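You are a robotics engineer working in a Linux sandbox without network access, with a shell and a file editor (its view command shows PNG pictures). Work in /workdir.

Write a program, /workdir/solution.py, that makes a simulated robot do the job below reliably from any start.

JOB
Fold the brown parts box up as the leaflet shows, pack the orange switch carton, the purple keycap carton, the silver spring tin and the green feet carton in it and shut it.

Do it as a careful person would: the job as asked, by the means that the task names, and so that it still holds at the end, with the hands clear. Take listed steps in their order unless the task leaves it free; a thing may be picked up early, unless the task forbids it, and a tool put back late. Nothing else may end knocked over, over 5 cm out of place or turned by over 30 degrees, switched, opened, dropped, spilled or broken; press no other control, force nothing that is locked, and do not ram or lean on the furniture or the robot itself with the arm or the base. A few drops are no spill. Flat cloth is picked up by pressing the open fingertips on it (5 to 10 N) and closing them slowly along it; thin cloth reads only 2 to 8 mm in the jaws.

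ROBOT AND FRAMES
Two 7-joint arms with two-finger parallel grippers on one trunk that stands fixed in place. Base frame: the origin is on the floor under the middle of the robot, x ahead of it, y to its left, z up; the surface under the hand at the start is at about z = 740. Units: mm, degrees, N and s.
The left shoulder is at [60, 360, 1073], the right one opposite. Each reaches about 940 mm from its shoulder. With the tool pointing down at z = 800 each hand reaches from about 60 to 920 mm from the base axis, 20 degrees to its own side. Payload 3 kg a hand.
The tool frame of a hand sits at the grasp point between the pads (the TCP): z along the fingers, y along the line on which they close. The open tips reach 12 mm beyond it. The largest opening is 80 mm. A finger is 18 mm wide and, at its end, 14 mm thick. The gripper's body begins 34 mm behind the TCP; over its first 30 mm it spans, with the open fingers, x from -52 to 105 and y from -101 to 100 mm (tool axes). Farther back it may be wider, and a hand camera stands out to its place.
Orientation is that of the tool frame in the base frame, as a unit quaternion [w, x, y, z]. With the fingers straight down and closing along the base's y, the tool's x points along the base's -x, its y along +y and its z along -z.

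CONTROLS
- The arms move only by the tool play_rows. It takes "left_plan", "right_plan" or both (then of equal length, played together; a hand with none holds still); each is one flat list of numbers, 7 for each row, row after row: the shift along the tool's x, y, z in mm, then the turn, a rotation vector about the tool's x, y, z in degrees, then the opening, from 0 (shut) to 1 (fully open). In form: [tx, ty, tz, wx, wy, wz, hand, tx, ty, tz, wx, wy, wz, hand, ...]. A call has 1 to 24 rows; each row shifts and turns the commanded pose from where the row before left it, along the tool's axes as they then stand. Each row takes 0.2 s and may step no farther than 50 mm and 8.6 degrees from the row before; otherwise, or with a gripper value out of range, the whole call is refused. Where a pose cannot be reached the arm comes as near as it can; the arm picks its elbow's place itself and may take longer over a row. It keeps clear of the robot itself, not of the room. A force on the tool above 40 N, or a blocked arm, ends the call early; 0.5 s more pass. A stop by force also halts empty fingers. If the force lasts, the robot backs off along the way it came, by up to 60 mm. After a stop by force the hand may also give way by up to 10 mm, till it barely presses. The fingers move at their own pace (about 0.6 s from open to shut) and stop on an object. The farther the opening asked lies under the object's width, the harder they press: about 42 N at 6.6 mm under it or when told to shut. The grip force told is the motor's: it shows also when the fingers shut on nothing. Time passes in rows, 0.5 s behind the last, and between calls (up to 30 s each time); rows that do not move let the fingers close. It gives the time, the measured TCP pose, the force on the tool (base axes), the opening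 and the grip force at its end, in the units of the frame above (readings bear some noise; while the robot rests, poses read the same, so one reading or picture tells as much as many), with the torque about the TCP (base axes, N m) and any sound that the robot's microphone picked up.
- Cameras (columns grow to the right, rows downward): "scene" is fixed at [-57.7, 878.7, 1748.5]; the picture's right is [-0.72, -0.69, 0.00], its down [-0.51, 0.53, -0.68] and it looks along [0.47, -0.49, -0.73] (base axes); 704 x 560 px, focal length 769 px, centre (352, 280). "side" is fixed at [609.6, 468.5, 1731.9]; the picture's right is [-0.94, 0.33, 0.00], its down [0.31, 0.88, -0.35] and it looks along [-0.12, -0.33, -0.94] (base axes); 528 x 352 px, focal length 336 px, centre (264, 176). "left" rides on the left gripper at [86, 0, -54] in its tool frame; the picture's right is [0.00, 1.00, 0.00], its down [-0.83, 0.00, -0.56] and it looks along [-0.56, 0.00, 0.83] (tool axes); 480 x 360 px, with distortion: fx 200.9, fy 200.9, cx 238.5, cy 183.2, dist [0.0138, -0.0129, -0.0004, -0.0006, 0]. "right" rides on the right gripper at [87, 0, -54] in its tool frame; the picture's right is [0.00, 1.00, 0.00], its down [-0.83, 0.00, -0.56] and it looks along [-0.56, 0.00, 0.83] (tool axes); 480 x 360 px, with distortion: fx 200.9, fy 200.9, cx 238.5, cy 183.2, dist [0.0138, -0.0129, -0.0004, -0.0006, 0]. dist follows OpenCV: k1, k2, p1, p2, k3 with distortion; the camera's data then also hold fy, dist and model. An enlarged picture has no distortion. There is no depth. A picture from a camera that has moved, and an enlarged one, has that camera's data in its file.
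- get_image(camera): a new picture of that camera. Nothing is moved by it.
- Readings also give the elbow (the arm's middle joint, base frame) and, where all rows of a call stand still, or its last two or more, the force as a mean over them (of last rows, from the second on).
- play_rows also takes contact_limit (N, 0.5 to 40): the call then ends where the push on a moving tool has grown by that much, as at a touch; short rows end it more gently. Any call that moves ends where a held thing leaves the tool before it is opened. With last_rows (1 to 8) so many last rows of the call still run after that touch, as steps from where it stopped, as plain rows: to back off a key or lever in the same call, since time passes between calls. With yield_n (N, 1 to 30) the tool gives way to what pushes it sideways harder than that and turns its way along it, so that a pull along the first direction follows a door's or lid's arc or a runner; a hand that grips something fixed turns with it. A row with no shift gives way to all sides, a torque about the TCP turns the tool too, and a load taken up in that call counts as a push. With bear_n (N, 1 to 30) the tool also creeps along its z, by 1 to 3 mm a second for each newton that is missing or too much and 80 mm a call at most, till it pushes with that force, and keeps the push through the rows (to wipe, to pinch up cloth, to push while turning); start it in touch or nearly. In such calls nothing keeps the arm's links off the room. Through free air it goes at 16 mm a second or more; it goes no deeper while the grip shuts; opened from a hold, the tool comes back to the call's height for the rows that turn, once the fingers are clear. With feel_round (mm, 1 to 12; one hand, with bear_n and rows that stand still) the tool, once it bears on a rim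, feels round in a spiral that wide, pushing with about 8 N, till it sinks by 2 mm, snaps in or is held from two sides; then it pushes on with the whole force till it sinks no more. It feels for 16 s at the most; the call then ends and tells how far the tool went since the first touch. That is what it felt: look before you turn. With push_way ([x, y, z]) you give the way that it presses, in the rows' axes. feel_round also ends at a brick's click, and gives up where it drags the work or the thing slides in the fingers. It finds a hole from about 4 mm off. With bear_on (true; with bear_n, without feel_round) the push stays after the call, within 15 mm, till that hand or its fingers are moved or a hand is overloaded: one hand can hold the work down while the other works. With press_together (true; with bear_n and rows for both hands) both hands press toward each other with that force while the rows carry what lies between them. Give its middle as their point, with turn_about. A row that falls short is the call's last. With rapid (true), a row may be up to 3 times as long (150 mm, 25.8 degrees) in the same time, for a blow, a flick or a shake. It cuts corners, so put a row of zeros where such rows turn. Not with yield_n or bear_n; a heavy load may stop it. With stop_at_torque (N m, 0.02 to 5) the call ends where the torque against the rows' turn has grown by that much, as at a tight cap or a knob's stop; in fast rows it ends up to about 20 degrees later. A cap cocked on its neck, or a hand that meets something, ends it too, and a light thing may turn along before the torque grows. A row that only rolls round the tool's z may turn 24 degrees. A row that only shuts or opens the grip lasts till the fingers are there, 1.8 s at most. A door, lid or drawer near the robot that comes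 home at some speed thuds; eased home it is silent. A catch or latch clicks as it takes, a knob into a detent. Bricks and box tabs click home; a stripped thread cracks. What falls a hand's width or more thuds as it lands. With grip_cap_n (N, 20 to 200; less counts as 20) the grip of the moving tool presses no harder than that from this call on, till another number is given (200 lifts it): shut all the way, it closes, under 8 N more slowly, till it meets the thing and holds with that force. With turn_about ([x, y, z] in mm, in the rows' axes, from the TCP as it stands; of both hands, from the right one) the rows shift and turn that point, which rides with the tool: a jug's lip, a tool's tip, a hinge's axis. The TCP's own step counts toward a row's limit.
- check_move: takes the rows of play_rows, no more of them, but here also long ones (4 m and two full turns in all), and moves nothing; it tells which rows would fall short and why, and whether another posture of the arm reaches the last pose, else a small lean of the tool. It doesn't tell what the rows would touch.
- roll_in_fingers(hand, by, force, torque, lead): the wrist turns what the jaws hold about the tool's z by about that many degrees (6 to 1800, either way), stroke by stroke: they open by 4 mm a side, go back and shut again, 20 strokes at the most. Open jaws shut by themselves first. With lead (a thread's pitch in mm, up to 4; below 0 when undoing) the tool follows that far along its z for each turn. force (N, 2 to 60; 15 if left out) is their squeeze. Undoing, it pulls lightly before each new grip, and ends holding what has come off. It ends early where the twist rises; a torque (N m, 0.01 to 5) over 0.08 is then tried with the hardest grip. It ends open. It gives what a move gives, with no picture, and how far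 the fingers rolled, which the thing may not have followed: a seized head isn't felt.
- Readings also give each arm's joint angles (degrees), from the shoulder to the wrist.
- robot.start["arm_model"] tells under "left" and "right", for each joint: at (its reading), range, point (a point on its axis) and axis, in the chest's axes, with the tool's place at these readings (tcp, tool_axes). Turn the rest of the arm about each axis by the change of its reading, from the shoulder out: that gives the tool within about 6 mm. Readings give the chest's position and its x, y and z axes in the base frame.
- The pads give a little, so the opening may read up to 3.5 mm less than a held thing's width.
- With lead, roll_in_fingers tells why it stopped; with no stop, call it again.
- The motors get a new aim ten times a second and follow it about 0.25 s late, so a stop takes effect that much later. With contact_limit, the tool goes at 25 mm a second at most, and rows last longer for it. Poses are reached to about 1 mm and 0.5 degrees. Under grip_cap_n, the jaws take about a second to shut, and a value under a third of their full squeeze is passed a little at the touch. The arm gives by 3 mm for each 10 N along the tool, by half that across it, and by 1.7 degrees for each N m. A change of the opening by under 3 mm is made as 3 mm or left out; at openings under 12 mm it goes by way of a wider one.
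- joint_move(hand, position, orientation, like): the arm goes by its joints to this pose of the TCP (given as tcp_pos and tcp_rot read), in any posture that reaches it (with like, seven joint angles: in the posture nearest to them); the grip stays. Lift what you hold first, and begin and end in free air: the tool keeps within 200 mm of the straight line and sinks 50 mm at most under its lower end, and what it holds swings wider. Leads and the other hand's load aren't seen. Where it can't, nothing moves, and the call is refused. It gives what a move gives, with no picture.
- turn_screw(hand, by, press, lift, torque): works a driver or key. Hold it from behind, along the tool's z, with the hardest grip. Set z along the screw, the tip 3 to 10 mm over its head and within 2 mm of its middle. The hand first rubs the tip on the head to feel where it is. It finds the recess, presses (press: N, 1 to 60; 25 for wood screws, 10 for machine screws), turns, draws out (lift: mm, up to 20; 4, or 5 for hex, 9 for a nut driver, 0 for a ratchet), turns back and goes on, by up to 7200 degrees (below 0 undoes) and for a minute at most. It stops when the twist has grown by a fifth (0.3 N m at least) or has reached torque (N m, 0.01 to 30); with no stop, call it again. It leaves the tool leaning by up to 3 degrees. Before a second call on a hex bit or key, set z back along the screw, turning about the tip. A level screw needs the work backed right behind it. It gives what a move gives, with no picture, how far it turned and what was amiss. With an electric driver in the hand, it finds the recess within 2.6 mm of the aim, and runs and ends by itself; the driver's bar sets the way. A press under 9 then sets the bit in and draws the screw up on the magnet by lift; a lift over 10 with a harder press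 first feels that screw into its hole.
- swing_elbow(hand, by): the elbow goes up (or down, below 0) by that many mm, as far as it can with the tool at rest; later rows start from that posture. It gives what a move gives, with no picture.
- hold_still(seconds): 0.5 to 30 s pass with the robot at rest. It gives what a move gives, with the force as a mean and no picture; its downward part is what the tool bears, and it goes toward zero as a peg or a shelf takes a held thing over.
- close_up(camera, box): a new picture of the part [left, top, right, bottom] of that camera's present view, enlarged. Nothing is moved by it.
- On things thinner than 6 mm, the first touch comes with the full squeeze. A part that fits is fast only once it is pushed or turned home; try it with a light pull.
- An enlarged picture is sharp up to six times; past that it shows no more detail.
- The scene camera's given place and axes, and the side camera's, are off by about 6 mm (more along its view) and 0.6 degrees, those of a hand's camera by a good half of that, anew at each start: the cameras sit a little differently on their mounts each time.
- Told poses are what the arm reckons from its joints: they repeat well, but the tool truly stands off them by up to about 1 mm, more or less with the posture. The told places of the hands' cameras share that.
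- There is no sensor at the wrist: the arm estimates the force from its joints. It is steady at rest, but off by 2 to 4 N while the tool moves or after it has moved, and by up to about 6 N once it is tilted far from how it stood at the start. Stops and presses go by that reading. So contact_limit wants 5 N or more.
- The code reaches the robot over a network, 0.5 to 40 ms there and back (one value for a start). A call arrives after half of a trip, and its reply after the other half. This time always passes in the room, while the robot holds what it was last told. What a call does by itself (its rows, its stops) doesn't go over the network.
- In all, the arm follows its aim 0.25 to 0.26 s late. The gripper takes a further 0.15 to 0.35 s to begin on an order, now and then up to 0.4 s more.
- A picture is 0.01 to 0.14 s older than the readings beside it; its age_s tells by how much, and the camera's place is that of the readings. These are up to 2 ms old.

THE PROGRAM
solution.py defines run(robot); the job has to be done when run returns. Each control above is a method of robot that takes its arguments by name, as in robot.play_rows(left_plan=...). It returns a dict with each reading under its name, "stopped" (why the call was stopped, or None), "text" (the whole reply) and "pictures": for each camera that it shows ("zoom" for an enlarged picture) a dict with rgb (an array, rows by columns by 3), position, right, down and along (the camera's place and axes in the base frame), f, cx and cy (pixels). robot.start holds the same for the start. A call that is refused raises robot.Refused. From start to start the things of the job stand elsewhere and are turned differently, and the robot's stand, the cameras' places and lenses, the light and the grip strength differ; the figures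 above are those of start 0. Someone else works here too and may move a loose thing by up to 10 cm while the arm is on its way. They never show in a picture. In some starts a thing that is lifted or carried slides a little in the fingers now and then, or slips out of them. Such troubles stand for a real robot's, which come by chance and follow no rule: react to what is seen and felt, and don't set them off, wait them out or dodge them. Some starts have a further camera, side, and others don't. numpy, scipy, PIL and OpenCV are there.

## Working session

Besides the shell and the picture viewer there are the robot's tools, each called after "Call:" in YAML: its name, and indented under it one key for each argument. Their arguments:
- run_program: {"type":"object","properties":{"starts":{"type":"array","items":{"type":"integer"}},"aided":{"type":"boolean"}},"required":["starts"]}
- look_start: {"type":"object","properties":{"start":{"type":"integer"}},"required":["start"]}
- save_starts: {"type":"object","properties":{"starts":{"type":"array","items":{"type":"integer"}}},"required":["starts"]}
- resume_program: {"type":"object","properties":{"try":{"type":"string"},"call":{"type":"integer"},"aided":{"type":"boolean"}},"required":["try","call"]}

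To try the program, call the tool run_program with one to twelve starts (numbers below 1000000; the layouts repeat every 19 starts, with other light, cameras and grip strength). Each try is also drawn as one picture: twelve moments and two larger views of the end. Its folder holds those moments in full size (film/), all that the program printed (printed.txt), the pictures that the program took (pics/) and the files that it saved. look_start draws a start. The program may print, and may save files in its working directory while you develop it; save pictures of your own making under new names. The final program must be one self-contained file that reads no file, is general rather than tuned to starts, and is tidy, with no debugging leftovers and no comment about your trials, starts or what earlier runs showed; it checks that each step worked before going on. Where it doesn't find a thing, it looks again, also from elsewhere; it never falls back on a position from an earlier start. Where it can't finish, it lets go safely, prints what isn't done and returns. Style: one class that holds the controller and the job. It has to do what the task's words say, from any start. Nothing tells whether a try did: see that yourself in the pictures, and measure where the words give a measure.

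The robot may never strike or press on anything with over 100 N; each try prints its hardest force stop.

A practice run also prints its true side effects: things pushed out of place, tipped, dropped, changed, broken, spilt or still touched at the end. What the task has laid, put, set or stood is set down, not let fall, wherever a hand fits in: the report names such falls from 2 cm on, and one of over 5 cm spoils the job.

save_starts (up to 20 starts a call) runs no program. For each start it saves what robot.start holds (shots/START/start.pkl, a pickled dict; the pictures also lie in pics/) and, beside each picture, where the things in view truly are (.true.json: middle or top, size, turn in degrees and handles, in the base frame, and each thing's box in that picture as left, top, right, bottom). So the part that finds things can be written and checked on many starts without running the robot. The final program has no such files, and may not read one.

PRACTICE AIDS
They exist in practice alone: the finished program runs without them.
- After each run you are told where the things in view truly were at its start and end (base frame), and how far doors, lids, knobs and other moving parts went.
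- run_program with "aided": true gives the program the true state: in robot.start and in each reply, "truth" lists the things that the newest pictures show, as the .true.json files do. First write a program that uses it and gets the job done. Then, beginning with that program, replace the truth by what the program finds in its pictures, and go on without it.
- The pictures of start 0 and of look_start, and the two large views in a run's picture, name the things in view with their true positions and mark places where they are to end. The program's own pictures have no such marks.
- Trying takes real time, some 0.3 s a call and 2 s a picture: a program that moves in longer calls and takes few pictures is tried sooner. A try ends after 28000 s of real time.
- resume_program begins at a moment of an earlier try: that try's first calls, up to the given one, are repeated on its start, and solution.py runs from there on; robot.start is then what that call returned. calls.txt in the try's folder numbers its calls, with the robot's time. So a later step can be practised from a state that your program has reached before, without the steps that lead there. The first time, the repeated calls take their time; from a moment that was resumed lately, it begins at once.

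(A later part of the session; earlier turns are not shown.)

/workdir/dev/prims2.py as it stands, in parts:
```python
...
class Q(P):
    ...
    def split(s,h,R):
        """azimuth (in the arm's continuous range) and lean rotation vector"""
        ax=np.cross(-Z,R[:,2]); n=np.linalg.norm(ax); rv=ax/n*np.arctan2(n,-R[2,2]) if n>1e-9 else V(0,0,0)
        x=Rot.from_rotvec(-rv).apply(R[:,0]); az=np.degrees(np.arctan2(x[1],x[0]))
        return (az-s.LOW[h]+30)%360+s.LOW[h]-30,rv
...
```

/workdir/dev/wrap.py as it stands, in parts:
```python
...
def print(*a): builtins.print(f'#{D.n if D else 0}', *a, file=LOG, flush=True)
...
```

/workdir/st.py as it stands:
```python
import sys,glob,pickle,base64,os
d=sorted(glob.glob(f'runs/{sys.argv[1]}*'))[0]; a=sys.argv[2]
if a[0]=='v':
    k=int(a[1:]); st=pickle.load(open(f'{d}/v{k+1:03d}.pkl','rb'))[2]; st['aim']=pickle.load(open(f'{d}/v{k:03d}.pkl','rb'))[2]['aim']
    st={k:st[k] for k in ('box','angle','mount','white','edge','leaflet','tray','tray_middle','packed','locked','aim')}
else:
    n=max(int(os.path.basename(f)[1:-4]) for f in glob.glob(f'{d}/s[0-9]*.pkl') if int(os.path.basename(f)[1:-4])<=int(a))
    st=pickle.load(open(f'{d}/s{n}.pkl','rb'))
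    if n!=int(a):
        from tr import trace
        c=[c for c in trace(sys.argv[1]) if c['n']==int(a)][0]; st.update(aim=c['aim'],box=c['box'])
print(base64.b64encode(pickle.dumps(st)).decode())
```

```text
truly, parts that move: brown parts box back wall turns from 90 (shut) to 0 (open) degrees: -0 at the start, -1 to 90.9 on the way, 87.4 at the end; brown parts box right side turns from 90 (shut) to 0 (open) degrees: 0 at the start, 0 to 138.4 on the way, 89.4 at the end; brown parts box right back ear turns from 90 (shut) to 0 (open) degrees: 0 at the start, -7.9 to 145.3 on the way, 89.4 at the end; brown parts box front wall turns from 90 (shut) to 0 (open) degrees: -0 at the start, -0 to 91.1 on the way, 89.4 at the end; brown parts box lid turns from 90 (shut) to 0 (open) degrees: -0 at the start, -0.4 to 93.6 on the way, 93.3 at the end; brown parts box left side turns from 90 (shut) to 0 (open) degrees: 0 at the start, 0 to 140.7 on the way, 89.4 at the end; brown parts box left back ear turns from 90 (shut) to 0 (open) degrees: 0 at the start, -12.9 to 145 on the way, 89.4 at the end; brown parts box wall top turns from 90 (shut) to 0 (open) degrees: -0 at the start, -0 to 93 on the way, 86.9 at the end
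The box is folded, packed and shut.

start 7008: the program ran to its end; ended at 1000 s after 589 calls; force stops 0; side effects: none; picture: runs/150_start7008/film.png
truly, at the start (base frame, mm): brown parts box middle [435.0, 203.0, 741.0], turned -80.0 degrees; orange switch carton middle [446.0, -160.0, 754.0], turned 101.0 degrees; brown parts box inside top [436.0, 203.0, 743.0], turned -80.0 degrees; purple keycap carton middle [508.0, -55.0, 753.0], turned 94.0 degrees; silver spring tin middle [522.0, -153.0, 753.0], turned 98.0 degrees; green feet carton middle [432.0, -61.0, 753.0], turned 104.0 degrees; brown parts box back wall middle [520.0, 217.0, 741.0], turned to -0.0 degrees (shut 90.0, open 0.0); brown parts box left back ear middle [499.0, 337.0, 741.0], turned to 0.0 degrees (shut 90.0, open 0.0); brown parts box left side middle [415.0, 323.0, 741.0], turned to 0.0 degrees (shut 90.0, open 0.0); brown parts box lid middle [600.0, 231.0, 741.0], turned to -0.0 degrees (shut 90.0, open 0.0); brown parts box left lid wing middle [584.0, 340.0, 741.0], turned to 0.0 degrees (shut 90.0, open 0.0); teal t-shirt middle [479.0, -536.0, 786.0], its own corners (two of the hem, then the upper outer ends) [[577.0, -579.0, 742.0], [545.0, -560.0, 741.0], [575.0, -496.0, 770.0], [575.0, -511.0, 744.0]], the middle of its top edge [420.0, -515.0, 819.0], 12% lying open; brown parts box front wall middle [350.0, 189.0, 741.0], turned to -0.0 degrees (shut 90.0, open 0.0); brown parts box right back ear middle [539.0, 98.0, 741.0], turned to 0.0 degrees (shut 90.0, open 0.0); brown parts box left front ear middle [328.0, 308.0, 741.0], turned to -0.0 degrees (shut 90.0, open 0.0); brown parts box lid flap middle [675.0, 244.0, 741.0], turned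 to 0.0 degrees (shut 90.0, open 0.0)
truly, at the end (base frame, mm): brown parts box middle [498.0, 150.0, 741.0], turned -24.0 degrees; orange switch carton middle [508.0, 173.0, 753.0], turned -24.0 degrees; brown parts box inside top [498.0, 151.0, 743.0], turned -24.0 degrees; purple keycap carton middle [489.0, 131.0, 752.0], turned 156.0 degrees; silver spring tin middle [554.0, 122.0, 752.0], turned 100.0 degrees; green feet carton middle [440.0, 174.0, 752.0], turned 66.0 degrees; brown parts box wall top middle [474.0, 96.0, 791.0], turned to 86.7 degrees (shut 90.0, open 0.0); brown parts box right front ear middle [536.0, 69.0, 766.0], turned to 89.6 degrees (shut 90.0, open 0.0); brown parts box front wall middle [473.0, 93.0, 766.0], turned to 89.4 degrees (shut 90.0, open 0.0); brown parts box lid flap middle [477.0, 104.0, 769.0], turned to 86.5 degrees (shut 90.0, open 0.0); brown parts box inner wall middle [476.0, 100.0, 767.0], turned to 92.5 degrees (shut 90.0, open 0.0); brown parts box lid middle [501.0, 156.0, 790.0], turned to 93.2 degrees (shut 90.0, open 0.0); brown parts box right lid wing middle [584.0, 117.0, 772.0], turned to 89.8 degrees (shut 90.0, open 0.0); brown parts box right side middle [586.0, 111.0, 766.0], turned to 89.3 degrees (shut 90.0, open 0.0); blue order tray middle [478.0, -109.0, 746.0], turned 98.0 degrees; brown parts box left front ear middle [412.0, 124.0, 766.0], turned to 89.6 degrees (shut 90.0, open 0.0)
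truly, parts that move: brown parts box back wall turns from 90 (shut) to 0 (open) degrees: -0 at the start, -1 to 91 on the way, 87.5 at the end; brown parts box left back ear turns from 90 (shut) to 0 (open) degrees: 0 at the start, -10.4 to 144.7 on the way, 89.4 at the end; brown parts box left side turns from 90 (shut) to 0 (open) degrees: 0 at the start, 0 to 139.5 on the way, 89.3 at the end; brown parts box lid turns from 90 (shut) to 0 (open) degrees: -0 at the start, -0.4 to 93.2 on the way, 93.2 at the end; brown parts box left lid wing turns from 90 (shut) to 0 (open) degrees: 0 at the start, 0 to 153.3 on the way, 90 at the end; brown parts box front wall turns from 90 (shut) to 0 (open) degrees: -0 at the start, -0 to 91.1 on the way, 89.4 at the end; brown parts box right back ear turns from 90 (shut) to 0 (open) degrees: 0 at the start, -9.7 to 145.4 on the way, 89.4 at the end; brown parts box left front ear turns from 90 (shut) to 0 (open) degrees: -0 at the start, -10.4 to 145.2 on the way, 89.6 at the end
The box is folded, packed and shut.

start 7009: the program ran to its end; ended at 984 s after 589 calls; force stops 0; side effects: none; picture: runs/150_start7009/film.png
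truly, at the start (base frame, mm): brown parts box middle [484.0, 248.0, 741.0], turned 44.0 degrees; orange switch carton middle [415.0, -222.0, 754.0], turned 107.0 degrees; brown parts box inside top [483.0, 250.0, 743.0], turned 44.0 degrees; purple keycap carton middle [466.0, -111.0, 753.0], turned 100.0 degrees; silver spring tin middle [490.0, -208.0, 753.0], turned 104.0 degrees; green feet carton middle [391.0, -125.0, 753.0], turned 110.0 degrees; blue order tray middle [441.0, -169.0, 746.0], turned 104.0 degrees; brown parts box right front ear middle [632.0, 269.0, 741.0], turned to -0.0 degrees (shut 90.0, open 0.0); brown parts box front wall middle [544.0, 186.0, 741.0], turned to -0.0 degrees (shut 90.0, open 0.0); brown parts box right side middle [572.0, 332.0, 741.0], turned to 0.0 degrees (shut 90.0, open 0.0); brown parts box wall top middle [563.0, 166.0, 741.0], turned to -0.0 degrees (shut 90.0, open 0.0); brown parts box inner wall middle [582.0, 146.0, 741.0], turned to -0.0 degrees (shut 90.0, open 0.0); brown parts box left front ear middle [458.0, 101.0, 741.0], turned to -0.0 degrees (shut 90.0, open 0.0); brown parts box right back ear middle [512.0, 394.0, 741.0], turned to 0.0 degrees (shut 90.0, open 0.0); brown parts box back wall middle [425.0, 311.0, 741.0], turned to -0.0 degrees (shut 90.0, open 0.0); brown parts box left side middle [397.0, 164.0, 741.0], turned to 0.0 degrees (shut 90.0, open 0.0)
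truly, at the end (base frame, mm): brown parts box middle [500.0, 148.0, 741.0], turned -24.0 degrees; brown parts box inside top [500.0, 150.0, 743.0], turned -24.0 degrees; purple keycap carton middle [491.0, 129.0, 752.0], turned 155.0 degrees; silver spring tin middle [557.0, 119.0, 752.0], turned 105.0 degrees; green feet carton middle [442.0, 175.0, 752.0], turned 65.0 degrees; brown parts box wall top middle [476.0, 95.0, 791.0], turned to 86.9 degrees (shut 90.0, open 0.0); brown parts box front wall middle [474.0, 92.0, 766.0], turned to 89.4 degrees (shut 90.0, open 0.0); brown parts box inner wall middle [477.0, 98.0, 767.0], turned to 92.2 degrees (shut 90.0, open 0.0); brown parts box lid flap middle [479.0, 102.0, 768.0], turned to 86.9 degrees (shut 90.0, open 0.0); brown parts box lid middle [502.0, 154.0, 789.0], turned to 92.9 degrees (shut 90.0, open 0.0); brown parts box right lid wing middle [585.0, 114.0, 771.0], turned to 91.4 degrees (shut 90.0, open 0.0); brown parts box right side middle [588.0, 108.0, 766.0], turned to 89.4 degrees (shut 90.0, open 0.0); brown parts box left front ear middle [414.0, 123.0, 766.0], turned to 89.6 degrees (shut 90.0, open 0.0); brown parts box left back ear middle [461.0, 230.0, 766.0], turned to 89.5 degrees (shut 90.0, open 0.0); brown parts box back wall middle [525.0, 205.0, 766.0], turned to 88.1 degrees (shut 90.0, open 0.0); brown parts box left lid wing middle [418.0, 190.0, 771.0], turned to 91.2 degrees (shut 90.0, open 0.0)
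truly, parts that move: brown parts box right front ear turns from 90 (shut) to 0 (open) degrees: -0 at the start, -8.3 to 145 on the way, 89.6 at the end; brown parts box front wall turns from 90 (shut) to 0 (open) degrees: -0 at the start, -0 to 91.2 on the way, 89.4 at the end; brown parts box right side turns from 90 (shut) to 0 (open) degrees: 0 at the start, 0 to 138.6 on the way, 89.4 at the end; brown parts box wall top turns from 90 (shut) to 0 (open) degrees: -0 at the start, -0 to 91.7 on the way, 86.9 at the end; brown parts box inner wall turns from 90 (shut) to 0 (open) degrees: -0 at the start, -0 to 108.4 on the way, 92.2 at the end; brown parts box left front ear turns from 90 (shut) to 0 (open) degrees: -0 at the start, -9.4 to 144.6 on the way, 89.6 at the end; brown parts box right back ear turns from 90 (shut) to 0 (open) degrees: 0 at the start, -8.3 to 145.2 on the way, 89.4 at the end; brown parts box back wall turns from 90 (shut) to 0 (open) degrees: -0 at the start, -1.1 to 90.6 on the way, 88.1 at the end
The box is folded, packed and shut.
```

```bash
cd /workdir && ls runs/150_start7006 runs/150_start7006/pics | head -150 | tr '\n' ' '; echo; grep -n "get_image" runs/150_start7006/calls.txt | tail -70 | cut -c1-120 | head -80
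```

```text
runs/150_start7006: calls.txt film film.png pics printed.txt solution.py  runs/150_start7006/pics: 000_left.json 000_left.png 000_right.json 000_right.png 000_scene.json 000_scene.png 000_side.json 000_side.png 002_left.json 002_left.png 003_right.json 003_right.png 008_left.json 008_left.png 009_right.json 009_right.png 011_left.json 011_left.png 012_right.json 012_right.png 016_left.json 016_left.png 017_right.json 017_right.png 030_left.json 030_left.png 031_right.json 031_right.png 076_left.json 076_left.png 077_right.json 077_right.png 083_left.json 083_left.png 084_right.json 084_right.png 096_left.json 096_left.png 097_right.json 097_right.png 107_left.json 107_left.png 108_right.json 108_right.png 149_left.json 149_left.png 150_right.json 150_right.png 157_left.json 157_left.png 158_right.json 158_right.png 188_left.json 188_left.png 189_right.json 189_right.png 196_left.json 196_left.png 197_right.json 197_right.png 227_left.json 227_left.png 228_right.json 228_right.png 232_left.json 232_left.png 233_right.json 233_right.png 244_left.json 244_left.png 245_right.json 245_right.png 250_left.json 250_left.png 251_right.json 251_right.png 281_left.json 281_left.png 282_right.json 282_right.png 287_left.json 287_left.png 288_right.json 288_right.png 299_left.json 299_left.png 300_right.json 300_right.png 306_left.json 306_left.png 307_right.json 307_right.png 319_left.json 319_left.png 320_right.json 320_right.png 326_left.json 326_left.png 327_right.json 327_right.png 342_left.json 342_left.png 343_right.json 343_right.png 348_left.json 348_left.png 349_right.json 349_right.png 360_left.json 360_left.png 361_right.json 361_right.png 370_left.json 370_left.png 371_right.json 371_right.png 406_left.json 406_left.png 407_right.json 407_right.png 417_left.json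 417_left.png 418_right.json 418_right.png 452_left.json 452_left.png 453_right.json 453_right.png 459_left.json 459_left.png 460_right.json 460_right.png 470_left.json 470_left.png 471_right.json 471_right.png 476_left.json 476_left.png 477_right.json 477_right.png 487_left.json 
503:503 850.7 s get_image
506:506 854.0 s get_image
509:509 855.7 s get_image
515:515 863.8 s get_image
516:516 863.8 s get_image
521:521 871.1 s get_image
523:523 874.1 s get_image
526:526 877.4 s get_image
529:529 879.1 s get_image
534:534 885.1 s get_image
535:535 885.1 s get_image
542:542 893.4 s get_image
544:544 896.9 s get_image
545:545 896.9 s get_image
550:550 904.9 s get_image
552:552 907.9 s get_image
555:555 911.1 s get_image
561:561 919.1 s get_image
562:562 919.1 s get_image
567:567 926.4 s get_image
569:569 929.3 s get_image
572:572 932.6 s get_image
575:575 934.3 s get_image
580:580 940.0 s get_image
581:581 940.0 s get_image
588:588 948.2 s get_image
590:590 951.8 s get_image
591:591 951.8 s get_image
596:596 959.2 s get_image
598:598 962.1 s get_image
601:601 965.5 s get_image
607:607 973.4 s get_image
608:608 973.4 s get_image
613:613 980.0 s get_image
615:615 983.0 s get_image
618:618 986.3 s get_image
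621:621 988.0 s get_image
626:626 993.9 s get_image
627:627 993.9 s get_image
634:634 1003.0 s get_image
636:636 1005.9 s get_image
637:637 1005.9 s get_image
642:642 1012.5 s get_image
644:644 1015.4 s get_image
647:647 1018.5 s get_image
653:653 1025.8 s get_image
654:654 1025.8 s get_image
659:659 1033.2 s get_image
661:661 1036.1 s get_image
664:664 1039.4 s get_image
667:667 1041.1 s get_image
672:672 1047.5 s get_image
673:673 1047.5 s get_image
680:680 1056.2 s get_image
682:682 1059.8 s get_image
683:683 1059.8 s get_image
688:688 1067.3 s get_image
690:690 1070.2 s get_image
693:693 1073.4 s get_image
699:699 1081.2 s get_image
700:700 1081.2 s get_image
705:705 1088.8 s get_image
707:707 1091.7 s get_image
710:710 1094.8 s get_image
713:713 1096.5 s get_image
718:718 1102.3 s get_image
719:719 1102.3 s get_image
726:726 1110.6 s get_image
728:728 1114.2 s get_image
729:729 1114.2 s get_image
```

View /workdir/runs/150_start7006/film.png

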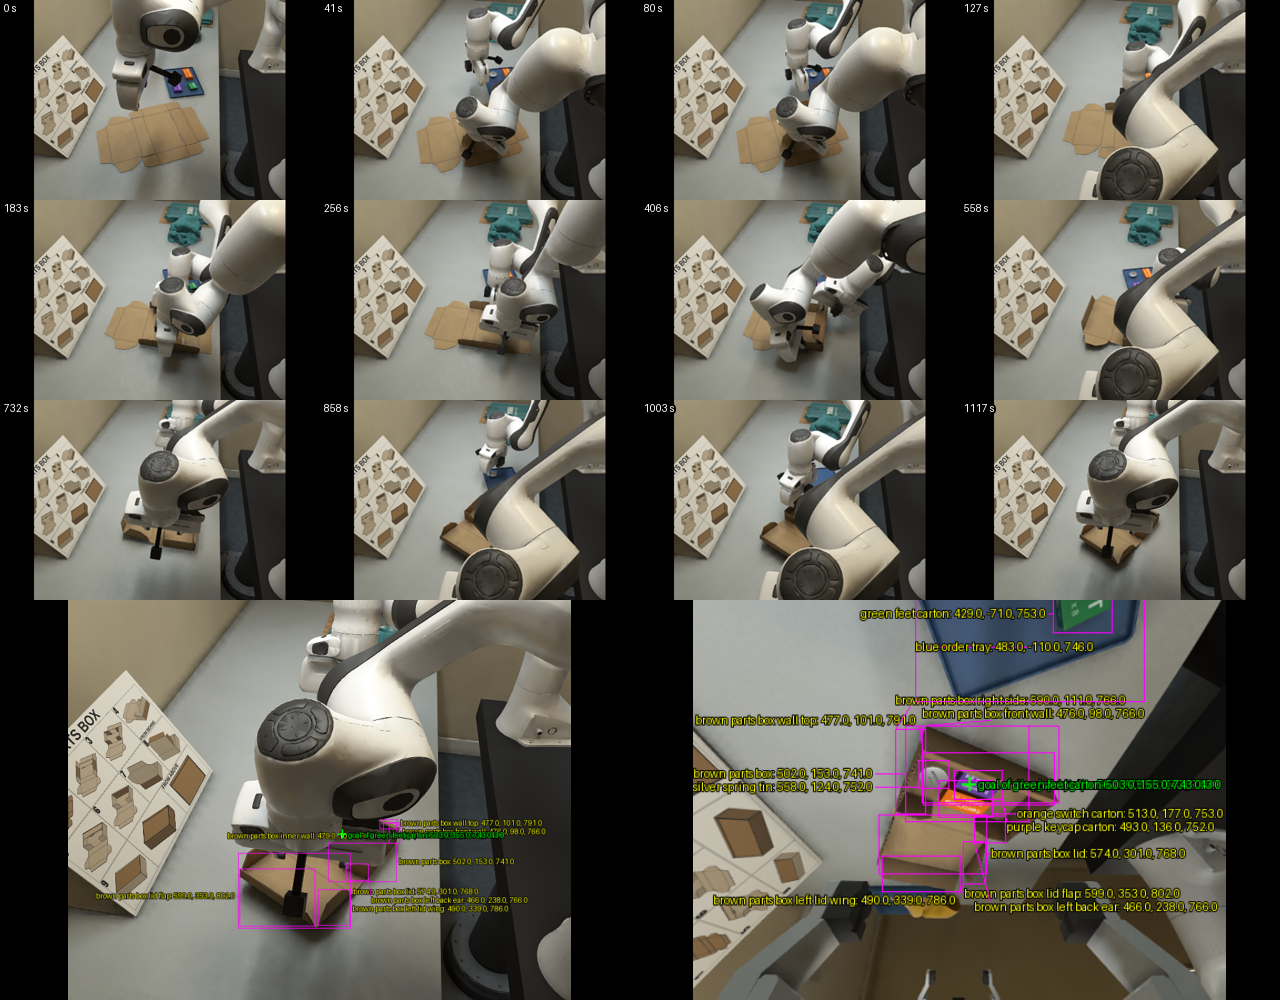

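```bash
cd /workdir && sed -n 520,600p runs/150_start7006/calls.txt | cut -c1-100 | grep -v play_rows | tr '\n' ';'; python3 - <<'E'
from PIL import Image, ImageDraw
import glob
ns=[542,544,545,550,552,555]
ims=[]
for n in ns:
    f=glob.glob(f'runs/150_start7006/pics/{n}_*.png')[0]
    im=Image.open(f).convert('RGB'); ImageDraw.Draw(im).text((5,5),f[-13:],fill=(255,255,0)); ims.append(im)
M=Image.new('RGB',(480*3,360*2))
for i,im in enumerate(ims): M.paste(im,(480*(i%3),360*(i//3)))
M.save('tmp/m.png')
E
```

```text
521 871.1 s get_image;523 874.1 s get_image;526 877.4 s get_image;529 879.1 s get_image;534 885.1 s get_image;535 885.1 s get_image;542 893.4 s get_image;544 896.9 s get_image;545 896.9 s get_image;546 897.9 s joint_move;547 899.4 s joint_move;550 904.9 s get_image;552 907.9 s get_image;555 911.1 s get_image;561 919.1 s get_image;562 919.1 s get_image;563 920.1 s joint_move;564 920.8 s joint_move;567 926.4 s get_image;569 929.3 s get_image;572 932.6 s get_image;575 934.3 s get_image;580 940.0 s get_image;581 940.0 s get_image;588 948.2 s get_image;590 951.8 s get_image;591 951.8 s get_image;592 952.8 s joint_move;593 953.6 s joint_move;596 959.2 s get_image;598 962.1 s get_image;Traceback (most recent call last):
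  File "<stdin>", line 6, in <module>
IndexError: list index out of range
```

View /workdir/tmp/m.png

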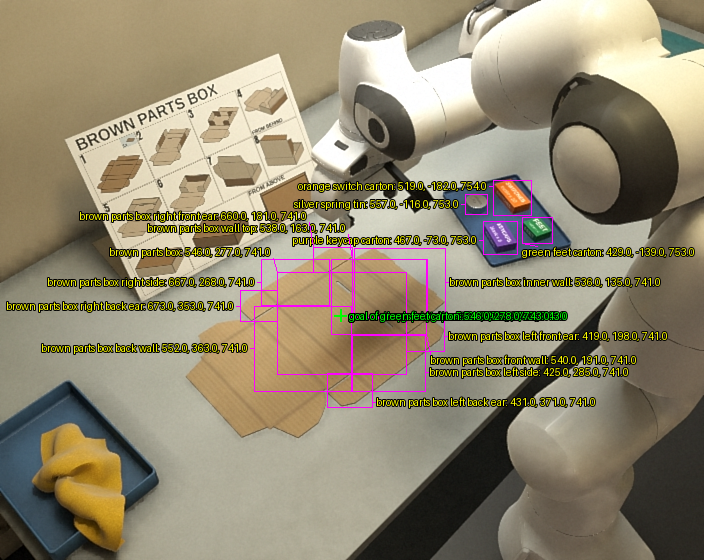

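```bash
cd /workdir && ls runs/150_start7006/pics | grep png | tail -30 | tr '\n' ' '; cat r.sh; cat m.sh; cat dev/wrap.py
```

```text
691_left.png 692_right.png 697_right.png 699_right.png 702_right.png 708_left.png 709_right.png 714_right.png 716_right.png 719_right.png 722_right.png 727_left.png 728_right.png 736_right.png 738_left.png 739_right.png 744_right.png 746_right.png 749_right.png 755_left.png 756_right.png 761_right.png 763_right.png 766_right.png 769_right.png 774_left.png 775_right.png 782_right.png 785_left.png 786_right.png #!/bin/bash
# r.sh run call|vN "body" -> dev build resuming with saved state (body is indented here)
cat src/*.py dev/wrap.py > solution.py; printf 'STATE = "%s"\ndef run(robot):\n    d=start(robot, STATE)\n%s\n' "$(python3 st.py $1 $2)" "$(echo "$3" | sed 's/^/    /')" >> solution.py; python3 -m py_compile solution.py
#!/bin/bash
# m.sh "python body of run()"  -> dev build
cat src/*.py dev/wrap.py > solution.py; printf 'def run(robot):\n    %s\n' "$1" >> solution.py; python3 -m py_compile solution.py


# ---- development wrapper
import builtins, pickle, sys, traceback
np.set_printoptions(precision=1, suppress=True, linewidth=200)
LOG = open('log.txt', 'w'); TRACE = open('trace.pkl', 'wb')
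def print(*a): builtins.print(f'#{D.n if D else 0}', *a, file=LOG, flush=True)
D = None
def short(n): return ''.join(w[0] for w in n.split()) if ' ' in n else n
class Dev(BoxPacker):
    keys = (); n = 0; k = 0; carrying = None; step = ''
    def pick(s, name):
        s.carrying = None; r = super().pick(name); s.carrying = name; return r
    def achieve(s, what, *a, **k):
        s.step = what; super().achieve(what, *a, **k)
    def call(s, control, **a):
        s.n += 1; r = super().call(control, **a)
        if r.get('heard'): print('HEARD', r['heard'])
        odd = [k for k in r if k not in s.robot.start and k not in ('heard', 'truth', 'stopped') and k not in s.keys and control != 'check_move']
        odd = [k for k in odd if 'joints allow' not in k and 'stopped in' not in k and 'mean' not in k and k != 'taken']
        if odd: s.keys = (*s.keys, *odd); print('KEY', [(k, str(r[k])[:150]) for k in odd])
        f = sys._getframe(1); who = []
        while f: who.append(f.f_code.co_name); f = f.f_back
        pickle.dump(dict(n=s.n, control=control, args=a, who=[w for w in who if w not in ('call', 'play', 'move', 'nudge', 'travel')][:3], aim=dict(s.aim), box=s.box,
                         reply={k: v for k, v in r.items() if k not in ('pictures', 'truth', 'text')}, text=r['text'][:1500] if control != 'get_image' else ''), TRACE); TRACE.flush()
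        if control == 'get_image':
            for t in r.get('truth', []):
                name = t['name'].replace('brown parts box ', ''); old = s.T.get(name)
                if old and 'now' not in t and 'brown' not in t['name'] and np.linalg.norm(vec(*t['centre']) - old['centre']) > 12 and (t['name'] != s.carrying or t.get('tilt', 0) % 180 > 3) and t['name'] not in s.packed: print('MOVED', name[:6], vec(*old['centre']), vec(*t['centre']), t.get('yaw'), t.get('tilt'))
                s.T[name] = t
        return r
    def true_box(s):
        b = s.T.get('brown parts box')
        if not b: return vec(0, 0, 0), {}
        return vec(*b['centre'][:2], b['yaw']), {n: s.T[n]['now'] for n in CREASES if n in s.T}
    def photograph(s, hand):
        v = super().photograph(hand); s.k += 1; s.last_k = s.k
        keep = {k: (v[k].round().astype('u1') if k == 'rgb' else v[k]) for k in ('hand', 'K', 'eye', 'axes', 'rgb', 'hidden')}
        pickle.dump((keep, s.T, s.state()), open(f'v{s.k:03d}.pkl', 'wb'))
        return v
    def state(s): return {k: v for k, v in vars(s).items() if k not in ('robot', 'readings', 'T', 'tried') and not callable(v)}
    def report(s, t):
        b, a = s.true_box(); e = s.box - b; e[2] = wrap(e[2])
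        ch = [f"{short(n)}={a[n]:.0f}" + (f"/{s.angle[n]:.0f}" if abs(a[n] - s.angle[n]) > 5 else '') for n in a if abs(a[n] - s.shown.get(n, 0)) > 6 or abs(a[n] - s.angle[n]) > 10]
        s.shown = {**s.shown, **a}
        odd = np.abs(e).max() > 3 or s.tal[0] < .8 * s.tal[1]
        if odd or ch or not s.step.startswith('pack'): print(f"v{s.k} {short(s.step or t)} {s.box.round().astype(int).tolist()}".replace(', ', ','), f'ERR {e} {s.tal}' if odd else '', *ch)
    def fit_box(s, *a, **k):
        r = super().fit_box(*a, **k); s.tal = r[2]; s.fitted = r[0]; return r
    def survey(s):
        super().survey(); s.report('survey'); pickle.dump({k: getattr(s, k) for k in KEEP}, open(f's{s.n}.pkl', 'wb')); print('table', s.edge, s.leaflet, s.tray, s.tray_middle)
    def inspect(s, *a):
        super().inspect(*a); s.report('insp')
        pickle.dump({k: getattr(s, k) for k in KEEP}, open(f's{s.n}.pkl', 'wb'))
    def approach(s, hand, *a, **k):
        u = s.untouched; s.fitted = s.box
        try: super().approach(hand, *a, **k)
        finally:
            d = s.fitted - s.box if u else 0
            if u and (s.tal[0] < .6 * s.tal[1] or np.linalg.norm(d) > 2.7): print('  appr', hand[0], f'v{s.k}', d, s.tal)
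    def pinch(s, hand, *a, **k):
        try: super().pinch(hand, *a, **k)
        finally:
            if VERB: print('  pinch', hand[0], s.width(hand), s.lag(hand))
    def lift_edge(s, r):
        print('  lift', r.worker[0], short(r.name), *r[2:]) if len(s.tried) < 2 or [t.name for t in s.tried].count(r.name) > 1 or r.worker not in r.name else 0; super().lift_edge(r)
    def play(s, ways, *a, **k):
        super().play(ways, *a, **k)
        for h in ways:
            if VERB > 1:
                T = {x['name'].replace('brown parts box ', ''): x for c in CAMS for x in s.robot.get_image(camera=c).get('truth', [])}
                b = T.get('brown parts box')
                print(h[0], s.to_box(s.aim[h])[0] + TIP * s.to_box(s.aim[h])[1][:, 2], 'lag', s.lag(h), s.width(h), *[f"{short(n)}={T[n]['now']:.1f}" for n in WATCH if n in T], tabpos(T), *([vec(*b['centre'], b['yaw'], b['tilt']).astype(int)] if b and BOX else []))
            p, R, _ = s.measured(h); e = np.linalg.norm(rotvec(R.T @ s.aim[h][1])); d = p - s.aim[h][0]
            if e > 2.5 or np.linalg.norm(d[:2]) > 7 or not -5 < d[2] < 14: print('  OFF', h[0], sys._getframe(2).f_code.co_name, d, f'{e:.1f}')
KEEP = ('box', 'angle', 'mount', 'white', 'edge', 'leaflet', 'tray', 'tray_middle', 'packed', 'locked', 'aim')
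def tabpos(T):
    if not all(n in T and n in WATCH for n in ('front wall', 'wall top', 'inner wall')): return ''
    a = np.cumsum([T[n]['now'] for n in ('front wall', 'wall top', 'inner wall')])
    return 'tab %.2f %.2f' % tuple(vec(-61.5, 1.5) + sum(l * circle(180 - x) for l, x in zip((49.3, 6.7, 48.3), a)))
BOX = 0; VERB = 0; CAMS = (); WATCH = ()
def verb(watch=(), cams=('right',)): globals().update(VERB=2, WATCH=watch, CAMS=cams if watch else ())
def start(robot, state=None):
    global D
    D = Dev(robot); D.T = {}; D.shown = {}; D.tal = (1, 1)
    if state: vars(D).update(pickle.loads(__import__('base64').b64decode(state))); D.tried = []
    return D
def peek(d, t=''):
    r = d.robot.get_image(camera='scene'); T = {x['name'].replace('brown parts box ', ''): x for x in r.get('truth', [])}
    b = T.get('brown parts box', {})
    print('PEEK', t, b.get('centre'), b.get('yaw'), b.get('tilt'), *[f"{short(n)}={T[n]['now']:.0f}" for n in ('back wall', 'lid', 'lid flap', 'left lid wing', 'right lid wing') if n in T])

def true_part(s, name):
    t = s.T.get(name)
    return vec(*t['centre'][:2], t['yaw'] + (0 if name[0] == 'o' else 90), t['foot_top_z'][0]), t.get('tilt')
def fit_part(s, views, name, place):
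    r = BoxPacker.fit_part(s, views, name, place)
    if name in s.T and not getattr(s, 'quiet', 0):
        t, tilt = true_part(s, name); e = (vec(*place) if r is None else r) - t; e[2] = wrap(2 * e[2]) / 2 * (name[0] != 's')
        if r is None or np.abs(e).max() > 2.5 or tilt % 180: print(f'  part {name[:3]} v{s.k}', 'NONE' if r is None else '', e, f'tilt {tilt}' if tilt else '')
    return r
Dev.fit_part = fit_part

def named(letter): return next(n for n in PARTS if n[0] == letter)
def drop(d, letter, where, height, lean=0, toward=0, shots=(), turn=None):
    """pick a part and let it fall at where(part's place)"""
    name = named(letter); d.untouched = False; d.stand_aside('left'); g = d.pick(name); d.carrying = None
    xy = np.asarray(where(g[0][:2]), float)[:2]; az = d.wrist('right', g)[0]
    if lean > 55:
        d.nudge('right', opening=d.width('right') + 12); d.play({'right': [(g[0] + 2 * Z, tool(az, az, 20), d.aim['right'][2])]}); d.nudge('right', opening=0)
    az = az if turn is None else turn; pose = vec(*xy, TABLE + height), tool(az, az + toward, lean), 0
    d.travel({'right': pose}, 110); d.play({'right': [pose]}, 20); d.nudge('right', opening=OPEN); d.nudge('right', -50 * pose[1][:, 2]); d.rise('right', 150)
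    for c in shots:
        d.travel({'right': (vec(xy[0] + 20, xy[1] - 15, TABLE + 210) + 70 * heading(c), tool(c), OPEN)}, 130); d.photograph('right')
    if not shots: d.photograph('right')
    t = d.T[name]; print('DROP', letter, f'v{d.k}', t['centre'], t['yaw'], t['tilt'])
def at_part(d, letter, off): return lambda p: vec(*d.T[named(letter)]['centre'][:2]) + off
S4 = (360, 270, 180, 90)
def search_upset(s, views, name, near):
    r = BoxPacker.search_upset(s, views, name, near); t = s.T[name]
    print(f'  upset {name[:3]} v{s.k}', *([r[0] - t['centre'], 'tilt %.0f/%d' % (np.degrees(np.arccos(abs(r[1][2, 2]))), t['tilt'])] if r else ['NONE']))
    return r
def best_grip(s, name, *a):
    s.quiet = True; g = BoxPacker.best_grip(s, name, *a); s.quiet = False; print('  grip', round(s.wrist('right', g)[0]), g[2], 'z', round(g[0][2] - 752)); return g
def search_part(s, views, name, near):
    q = getattr(s, 'quiet', 0); s.quiet = True; r = BoxPacker.search_part(s, views, name, near); s.quiet = q
    if not q and name in s.T:
        t, tilt = true_part(s, name)
        if r is None or tilt % 180 or np.abs((r - t)[[0, 1, 3]]).max() > 3: print(f'  flat {name[:3]} v{s.k}', 'NONE' if r is None else (r - t)[[0, 1, 3]], f'tilt {tilt}')
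    return r
Dev.search_upset = search_upset; Dev.best_grip = best_grip; Dev.search_part = search_part
def packed(d, letter):
    name = named(letter); d.packed.discard(name); d.seen[name] = d.measured('right')[0]; d.missed = []
    try: d.achieve('pack ' + letter, lambda: d.is_packed(name), partial(d.pack, name), 6)
    except Impasse as e: print('IMPASSE', e)
    t = d.T[name]; print('END', letter, d.to_box((vec(*t['centre']), np.eye(3), 0))[0], t['tilt'])
```

```bash
cd /workdir && python3 - <<'E'
from PIL import Image, ImageDraw
import glob
ns=[736,744,746,749,766,769]
ims=[]
for n in ns:
    f=glob.glob(f'runs/150_start7006/pics/{n}_*.png')[0]
    im=Image.open(f).convert('RGB'); ImageDraw.Draw(im).text((5,5),f[-13:],fill=(255,255,0)); ims.append(im)
M=Image.new('RGB',(480*3,360*2))
for i,im in enumerate(ims): M.paste(im,(480*(i%3),360*(i//3)))
M.save('tmp/m.png')
E
```

```text
(no output)
```

View /workdir/tmp/m.png

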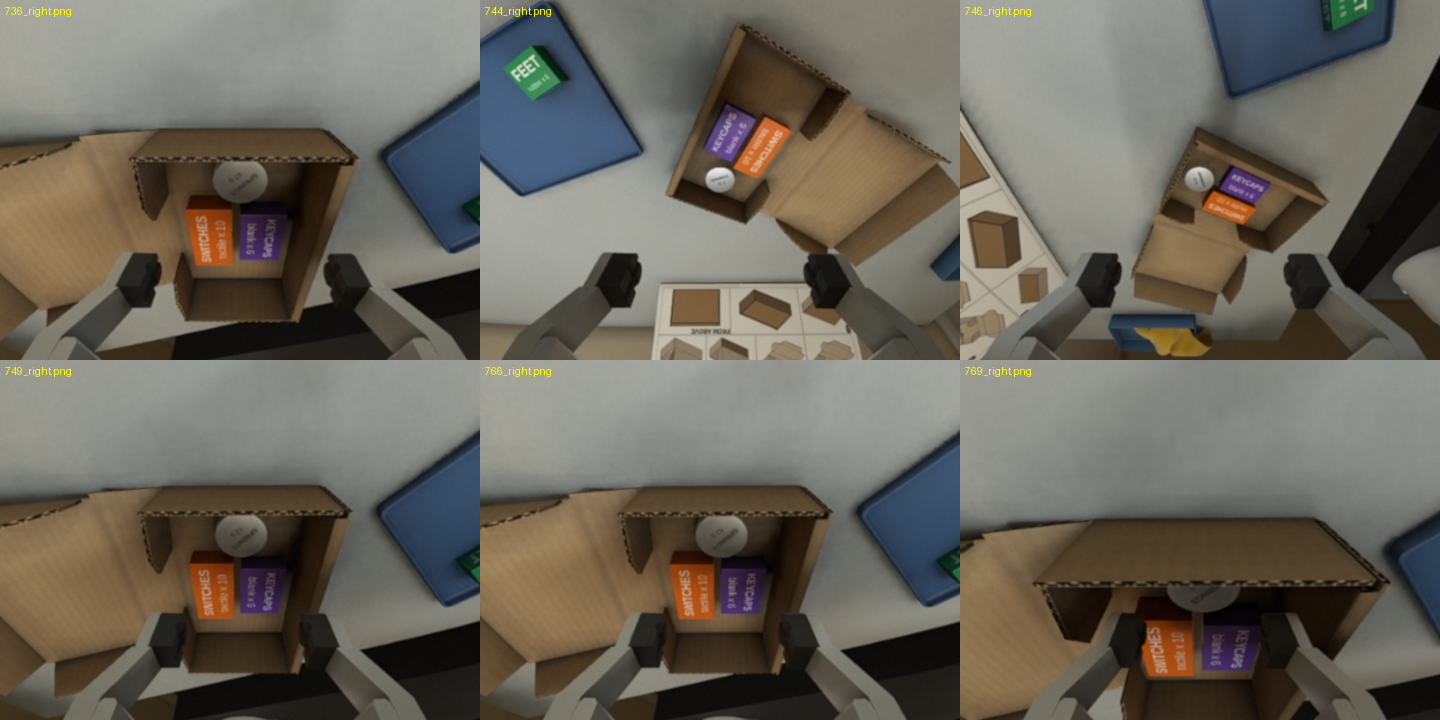

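```bash
cd /workdir && python3 - <<'E'
from PIL import Image
import numpy as np, cv2
def im(n): return np.asarray(Image.open(f'runs/150_start7006/pics/{n}_right.png').convert('RGB'),np.float32)
w=im('003')
print(w.shape)
white=np.median(im(744)[20:60,380:460].reshape(-1,3),0); print(white)
for n,(x,y,r) in {736:(240,181,16),744:(240,180,9),746:(239,180,9),749:(241,176,16)}.items():
    rgb=cv2.GaussianBlur(im(n),(0,0),.8)/white
    h,s,v=cv2.split(cv2.cvtColor(rgb,cv2.COLOR_RGB2HSV))
    a=s[y-r:y+r,x-r:x+r]; print(n,'sat',np.percentile(a,[10,50,90]).round(3),'val',np.median(v[y-r:y+r,x-r:x+r]).round(2), 'share<.13',(a<.13).mean().round(2))
    if n==736: print('card floor sat', np.percentile(s[270:280,200:280],[5,50]).round(2))
E
python3 - <<'E'
import re
L=open('/workdir/runs/150_start7001/calls.txt').read().split('\n')
for l in L[:75]: print(l[:200])
E
```

```text
(360, 480, 3)
[131. 128. 115.]
736 sat [0.048 0.066 0.104] val 0.63 share<.13 0.99
card floor sat [0.32 0.36]
744 sat [0.082 0.106 0.117] val 1.37 share<.13 1.0
746 sat [0.033 0.056 0.087] val 1.18 share<.13 1.0
749 sat [0.046 0.069 0.101] val 0.6 share<.13 0.99
1 3.4 s play_rows
2 3.4 s get_image
3 3.4 s get_image
4 5.4 s joint_move
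5 6.5 s joint_move
6 8.0 s play_rows
7 8.0 s get_image
8 8.0 s get_image
9 12.1 s play_rows
10 12.2 s get_image
11 12.2 s get_image
12 17.5 s play_rows
13 19.0 s play_rows
14 19.0 s get_image
15 19.0 s get_image
16 22.8 s play_rows
17 24.8 s joint_move
18 25.6 s joint_move
19 27.5 s joint_move
20 29.2 s joint_move
21 29.3 s check_move
22 31.4 s play_rows
23 33.5 s play_rows
24 36.2 s play_rows
25 36.2 s get_image
26 36.3 s get_image
27 38.2 s play_rows
28 39.8 s play_rows
29 41.3 s play_rows
30 42.0 s play_rows
31 43.0 s play_rows
32 44.1 s play_rows
33 46.0 s play_rows
34 49.5 s play_rows
35 52.7 s play_rows
36 55.4 s play_rows
37 56.1 s play_rows
38 57.9 s play_rows
39 58.6 s play_rows
40 59.3 s play_rows
41 64.7 s play_rows
42 68.0 s play_rows
43 72.5 s hold_still
44 75.2 s play_rows
45 76.8 s play_rows
46 78.4 s play_rows
47 79.1 s play_rows
48 80.2 s play_rows
49 81.3 s play_rows
50 82.9 s play_rows
51 84.4 s play_rows
52 85.1 s play_rows
53 88.3 s play_rows
54 89.2 s play_rows
55 90.8 s play_rows
56 91.9 s play_rows
57 92.8 s play_rows
58 94.8 s play_rows
59 96.1 s play_rows
60 97.0 s play_rows
61 99.0 s play_rows
62 101.1 s play_rows
63 101.1 s get_image
64 101.1 s get_image
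65 103.4 s joint_move
66 105.0 s joint_move
67 106.9 s joint_move
68 108.7 s joint_move
69 108.7 s check_move
70 110.8 s play_rows
71 112.9 s play_rows
72 115.7 s play_rows
73 115.7 s get_image
74 115.8 s get_image
75 117.0 s play_rows
```

```bash
cd /workdir && ./m.sh "start(robot).do_job()" && cat dg.sh tr.py
```

```text
#!/bin/bash
# dg.sh RUNPREFIX: short digest of dev logs
for d in runs/$1*; do echo "== ${d#runs/}: $(grep -v "^#[0-9]* *\(table\|HEARD click\|part \|grip\)" $d/log.txt | grep ":\|ERR\|OFF\|appr\|MOVED\|HEARD\|packed and\|[a-z]w=[0-9]*/\|lf=[0-9]*/" | grep -v "ftbw.*bw=-*0/4\|stfw.*fw=-*0/[23]\|fw=[23][0-9]/\(89\|90\)\|bw=4[0-9]/1[5-8] lf=[0-9]*$\|OFF r press_tabs" | cut -c1-130 | tr '\n' '|')"; done
"""tr.py run_dir_prefix from to : per-call trace"""
import sys,glob,pickle,numpy as np
from scipy.spatial.transform import Rotation as Rot
np.set_printoptions(precision=1,suppress=True,linewidth=200)
def trace(p):
    f=open(sorted(glob.glob(f'runs/{p}*'))[0]+'/trace.pkl','rb'); out=[]
    while True:
        try: out.append(pickle.load(f))
        except EOFError: return out
def line(c):
    r=c['reply']; s=f"#{c['n']} {c['who'][0]}"
    if c['control']!='play_rows': s+=' '+c['control']
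    b=c['box'] if c['box'] is not None else np.zeros(3); B=Rot.from_euler('z',-b[2],degrees=True).as_matrix()
    for h in('left','right'):
        if h+'_plan' in c['args'] and c['control']=='play_rows':
            p,R,o=c['aim'][h]; t=B@(p+12*R[:,2]-[b[0],b[1],740])
            s+=f" {h[0]}{len(c['args'][h+'_plan'])//7} {t.round()} lag{B@(np.array(r[h+'_tcp_pos'])-p)} w{r[h+'_gripper_width']} F{(B@np.array(r[h+'_wrist_force'])).round()}"
    for k in r:
        if k in('stopped','heard') and r[k] or 'reach' in k: s+=f' {k}:{str(r[k])[:70]}'
    import re
    return re.sub(r'\.(?=[ \]])','',re.sub(' +',' ',s)).replace('[ ','[').replace(' ]',']')
if __name__=='__main__':
    for c in trace(sys.argv[1]):
        if int(sys.argv[2])<=c['n']<=int(sys.argv[3]) and c['control']!='get_image':
            print(line(c))
            if len(sys.argv)>4: print(c['text'])
```

Call:
run_program:
  starts: [7006,7001]
  aided: true

```text
start 7006: the program ran to its end; ended at 1118 s after 736 calls; force stops 0; side effects: none; picture: runs/151_start7006/film.png
truly, at the start (base frame, mm): brown parts box middle [526.0, 215.0, 741.0], turned -62.0 degrees; orange switch carton middle [463.0, -165.0, 754.0], turned 113.0 degrees; brown parts box inside top [528.0, 215.0, 743.0], turned -62.0 degrees; purple keycap carton middle [502.0, -50.0, 753.0], turned 106.0 degrees; silver spring tin middle [536.0, -144.0, 753.0], turned 110.0 degrees; green feet carton middle [429.0, -71.0, 753.0], turned 116.0 degrees; brown parts box left back ear middle [545.0, 362.0, 741.0], turned to 0.0 degrees (shut 90.0, open 0.0); brown parts box left lid wing middle [625.0, 392.0, 741.0], turned to 0.0 degrees (shut 90.0, open 0.0); brown parts box back wall middle [603.0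, 255.0, 741.0], turned to -0.0 degrees (shut 90.0, open 0.0); brown parts box left side middle [469.0, 321.0, 741.0], turned to 0.0 degrees (shut 90.0, open 0.0); brown parts box lid middle [674.0, 293.0, 741.0], turned to -0.0 degrees (shut 90.0, open 0.0); brown parts box lid flap middle [742.0, 329.0, 741.0], turned to 0.0 degrees (shut 90.0, open 0.0); brown parts box left front ear middle [392.0, 280.0, 741.0], turned to -0.0 degrees (shut 90.0, open 0.0); blue order tray middle [483.0, -110.0, 746.0], turned 110.0 degrees; brown parts box front wall middle [450.0, 174.0, 741.0], turned to -0.0 degrees (shut 90.0, open 0.0); brown parts box right lid wing middle [728.0, 198.0, 741.0], turned to 0.0 degrees (shut 90.0, open 0.0)
truly, at the end (base frame, mm): brown parts box middle [502.0, 153.0, 741.0], turned -26.0 degrees; orange switch carton middle [512.0, 177.0, 753.0], turned -26.0 degrees; brown parts box inside top [503.0, 155.0, 743.0], turned -26.0 degrees; purple keycap carton middle [492.0, 135.0, 752.0], turned 153.0 degrees; silver spring tin middle [558.0, 125.0, 752.0], turned 109.0 degrees; green feet carton middle [429.0, -71.0, 753.0], turned 116.0 degrees; brown parts box lid flap middle [599.0, 353.0, 801.0], turned to 66.2 degrees (shut 90.0, open 0.0); brown parts box left lid wing middle [490.0, 340.0, 785.0], turned to 90.7 degrees (shut 90.0, open 0.0); brown parts box wall top middle [477.0, 101.0, 791.0], turned to 86.3 degrees (shut 90.0, open 0.0); brown parts box right front ear middle [538.0, 71.0, 766.0], turned to 89.6 degrees (shut 90.0, open 0.0); brown parts box lid middle [574.0, 301.0, 767.0], turned to -0.2 degrees (shut 90.0, open 0.0); brown parts box front wall middle [475.0, 98.0, 766.0], turned to 89.4 degrees (shut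 90.0, open 0.0); brown parts box inner wall middle [478.0, 104.0, 767.0], turned to 92.9 degrees (shut 90.0, open 0.0); brown parts box right side middle [589.0, 111.0, 766.0], turned to 89.1 degrees (shut 90.0, open 0.0); brown parts box left back ear middle [466.0, 238.0, 766.0], turned to 85.4 degrees (shut 90.0, open 0.0); blue order tray middle [483.0, -110.0, 746.0], turned 110.0 degrees
truly, parts that move: brown parts box left back ear turns from 90 (shut) to 0 (open) degrees: 0 at the start, -9.5 to 145.5 on the way, 85.4 at the end; brown parts box left lid wing turns from 90 (shut) to 0 (open) degrees: 0 at the start, 0 to 153.6 on the way, 90.7 at the end; brown parts box back wall turns from 90 (shut) to 0 (open) degrees: -0 at the start, -1 to 90.7 on the way, 14.2 at the end; brown parts box left side turns from 90 (shut) to 0 (open) degrees: 0 at the start, 0 to 139.1 on the way, 89.1 at the end; brown parts box lid turns from 90 (shut) to 0 (open) degrees: -0 at the start, -0.5 to 0.8 on the way, -0.2 at the end; brown parts box lid flap turns from 90 (shut) to 0 (open) degrees: 0 at the start, 0 to 113.7 on the way, 66.2 at the end; brown parts box left front ear turns from 90 (shut) to 0 (open) degrees: -0 at the start, -9.5 to 144.5 on the way, 89.6 at the end; brown parts box front wall turns from 90 (shut) to 0 (open) degrees: -0 at the start, -0 to 91.1 on the way, 89.4 at the end

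start 7001: the program ran to its end; ended at 1001 s after 590 calls; force stops 0; side effects: none; picture: runs/151_start7001/film.png
truly, at the start (base frame, mm): brown parts box middle [470.0, 262.0, 741.0], turned -133.0 degrees; orange switch carton middle [456.0, -127.0, 754.0], turned -45.0 degrees; brown parts box inside top [471.0, 261.0, 743.0], turned -133.0 degrees; purple keycap carton middle [464.0, -248.0, 753.0], turned -52.0 degrees; silver spring tin middle [397.0, -174.0, 753.0], turned -48.0 degrees; green feet carton middle [523.0, -201.0, 753.0], turned -42.0 degrees; blue order tray middle [458.0, -186.0, 746.0], turned -48.0 degrees; brown parts box front wall middle [407.0, 321.0, 741.0], turned to -0.0 degrees (shut 90.0, open 0.0); brown parts box back wall middle [532.0, 203.0, 741.0], turned to -0.0 degrees (shut 90.0, open 0.0); brown parts box right side middle [387.0, 174.0, 741.0], turned to 0.0 degrees (shut 90.0, open 0.0); brown parts box wall top middle [387.0, 340.0, 741.0], turned to -0.0 degrees (shut 90.0, open 0.0); brown parts box left side middle [553.0, 350.0, 741.0], turned to 0.0 degrees (shut 90.0, open 0.0); brown parts box right front ear middle [323.0, 234.0, 741.0], turned to -0.0 degrees (shut 90.0, open 0.0); brown parts box inner wall middle [367.0, 359.0, 741.0], turned to -0.0 degrees (shut 90.0, open 0.0); brown parts box right back ear middle [449.0, 115.0, 741.0], turned to 0.0 degrees (shut 90.0, open 0.0); brown parts box left front ear middle [489.0, 410.0, 741.0], turned to -0.0 degrees (shut 90.0, open 0.0)
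truly, at the end (base frame, mm): brown parts box middle [500.0, 149.0, 741.0], turned -24.0 degrees; orange switch carton middle [511.0, 173.0, 753.0], turned 157.0 degrees; brown parts box inside top [500.0, 151.0, 743.0], turned -24.0 degrees; purple keycap carton middle [493.0, 129.0, 752.0], turned -23.0 degrees; silver spring tin middle [559.0, 121.0, 752.0], turned -46.0 degrees; green feet carton middle [443.0, 173.0, 752.0], turned -114.0 degrees; brown parts box wall top middle [476.0, 96.0, 791.0], turned to 88.7 degrees (shut 90.0, open 0.0); brown parts box right front ear middle [538.0, 69.0, 766.0], turned to 89.6 degrees (shut 90.0, open 0.0); brown parts box front wall middle [475.0, 93.0, 766.0], turned to 89.4 degrees (shut 90.0, open 0.0); brown parts box inner wall middle [478.0, 99.0, 767.0], turned to 90.4 degrees (shut 90.0, open 0.0); brown parts box lid flap middle [480.0, 103.0, 764.0], turned to 84.3 degrees (shut 90.0, open 0.0); brown parts box lid middle [503.0, 156.0, 787.0], turned to 95.4 degrees (shut 90.0, open 0.0); brown parts box right lid wing middle [586.0, 117.0, 769.0], turned to 91.7 degrees (shut 90.0, open 0.0); brown parts box right side middle [588.0, 111.0, 766.0], turned to 89.8 degrees (shut 90.0, open 0.0); brown parts box left front ear middle [415.0, 123.0, 766.0], turned to 89.6 degrees (shut 90.0, open 0.0); brown parts box left back ear middle [460.0, 231.0, 766.0], turned to 89.5 degrees (shut 90.0, open 0.0)
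truly, parts that move: brown parts box front wall turns from 90 (shut) to 0 (open) degrees: -0 at the start, -0 to 91 on the way, 89.4 at the end; brown parts box back wall turns from 90 (shut) to 0 (open) degrees: -0 at the start, -1.2 to 90.6 on the way, 87.6 at the end; brown parts box right side turns from 90 (shut) to 0 (open) degrees: 0 at the start, 0 to 140.5 on the way, 89.8 at the end; brown parts box wall top turns from 90 (shut) to 0 (open) degrees: -0 at the start, -0 to 95.6 on the way, 88.7 at the end; brown parts box left side turns from 90 (shut) to 0 (open) degrees: 0 at the start, 0 to 140 on the way, 89.8 at the end; brown parts box right front ear turns from 90 (shut) to 0 (open) degrees: -0 at the start, -12.4 to 145.4 on the way, 89.6 at the end; brown parts box inner wall turns from 90 (shut) to 0 (open) degrees: -0 at the start, -0 to 108.6 on the way, 90.4 at the end; brown parts box right back ear turns from 90 (shut) to 0 (open) degrees: 0 at the start, -12.3 to 145.8 on the way, 89.4 at the end
```

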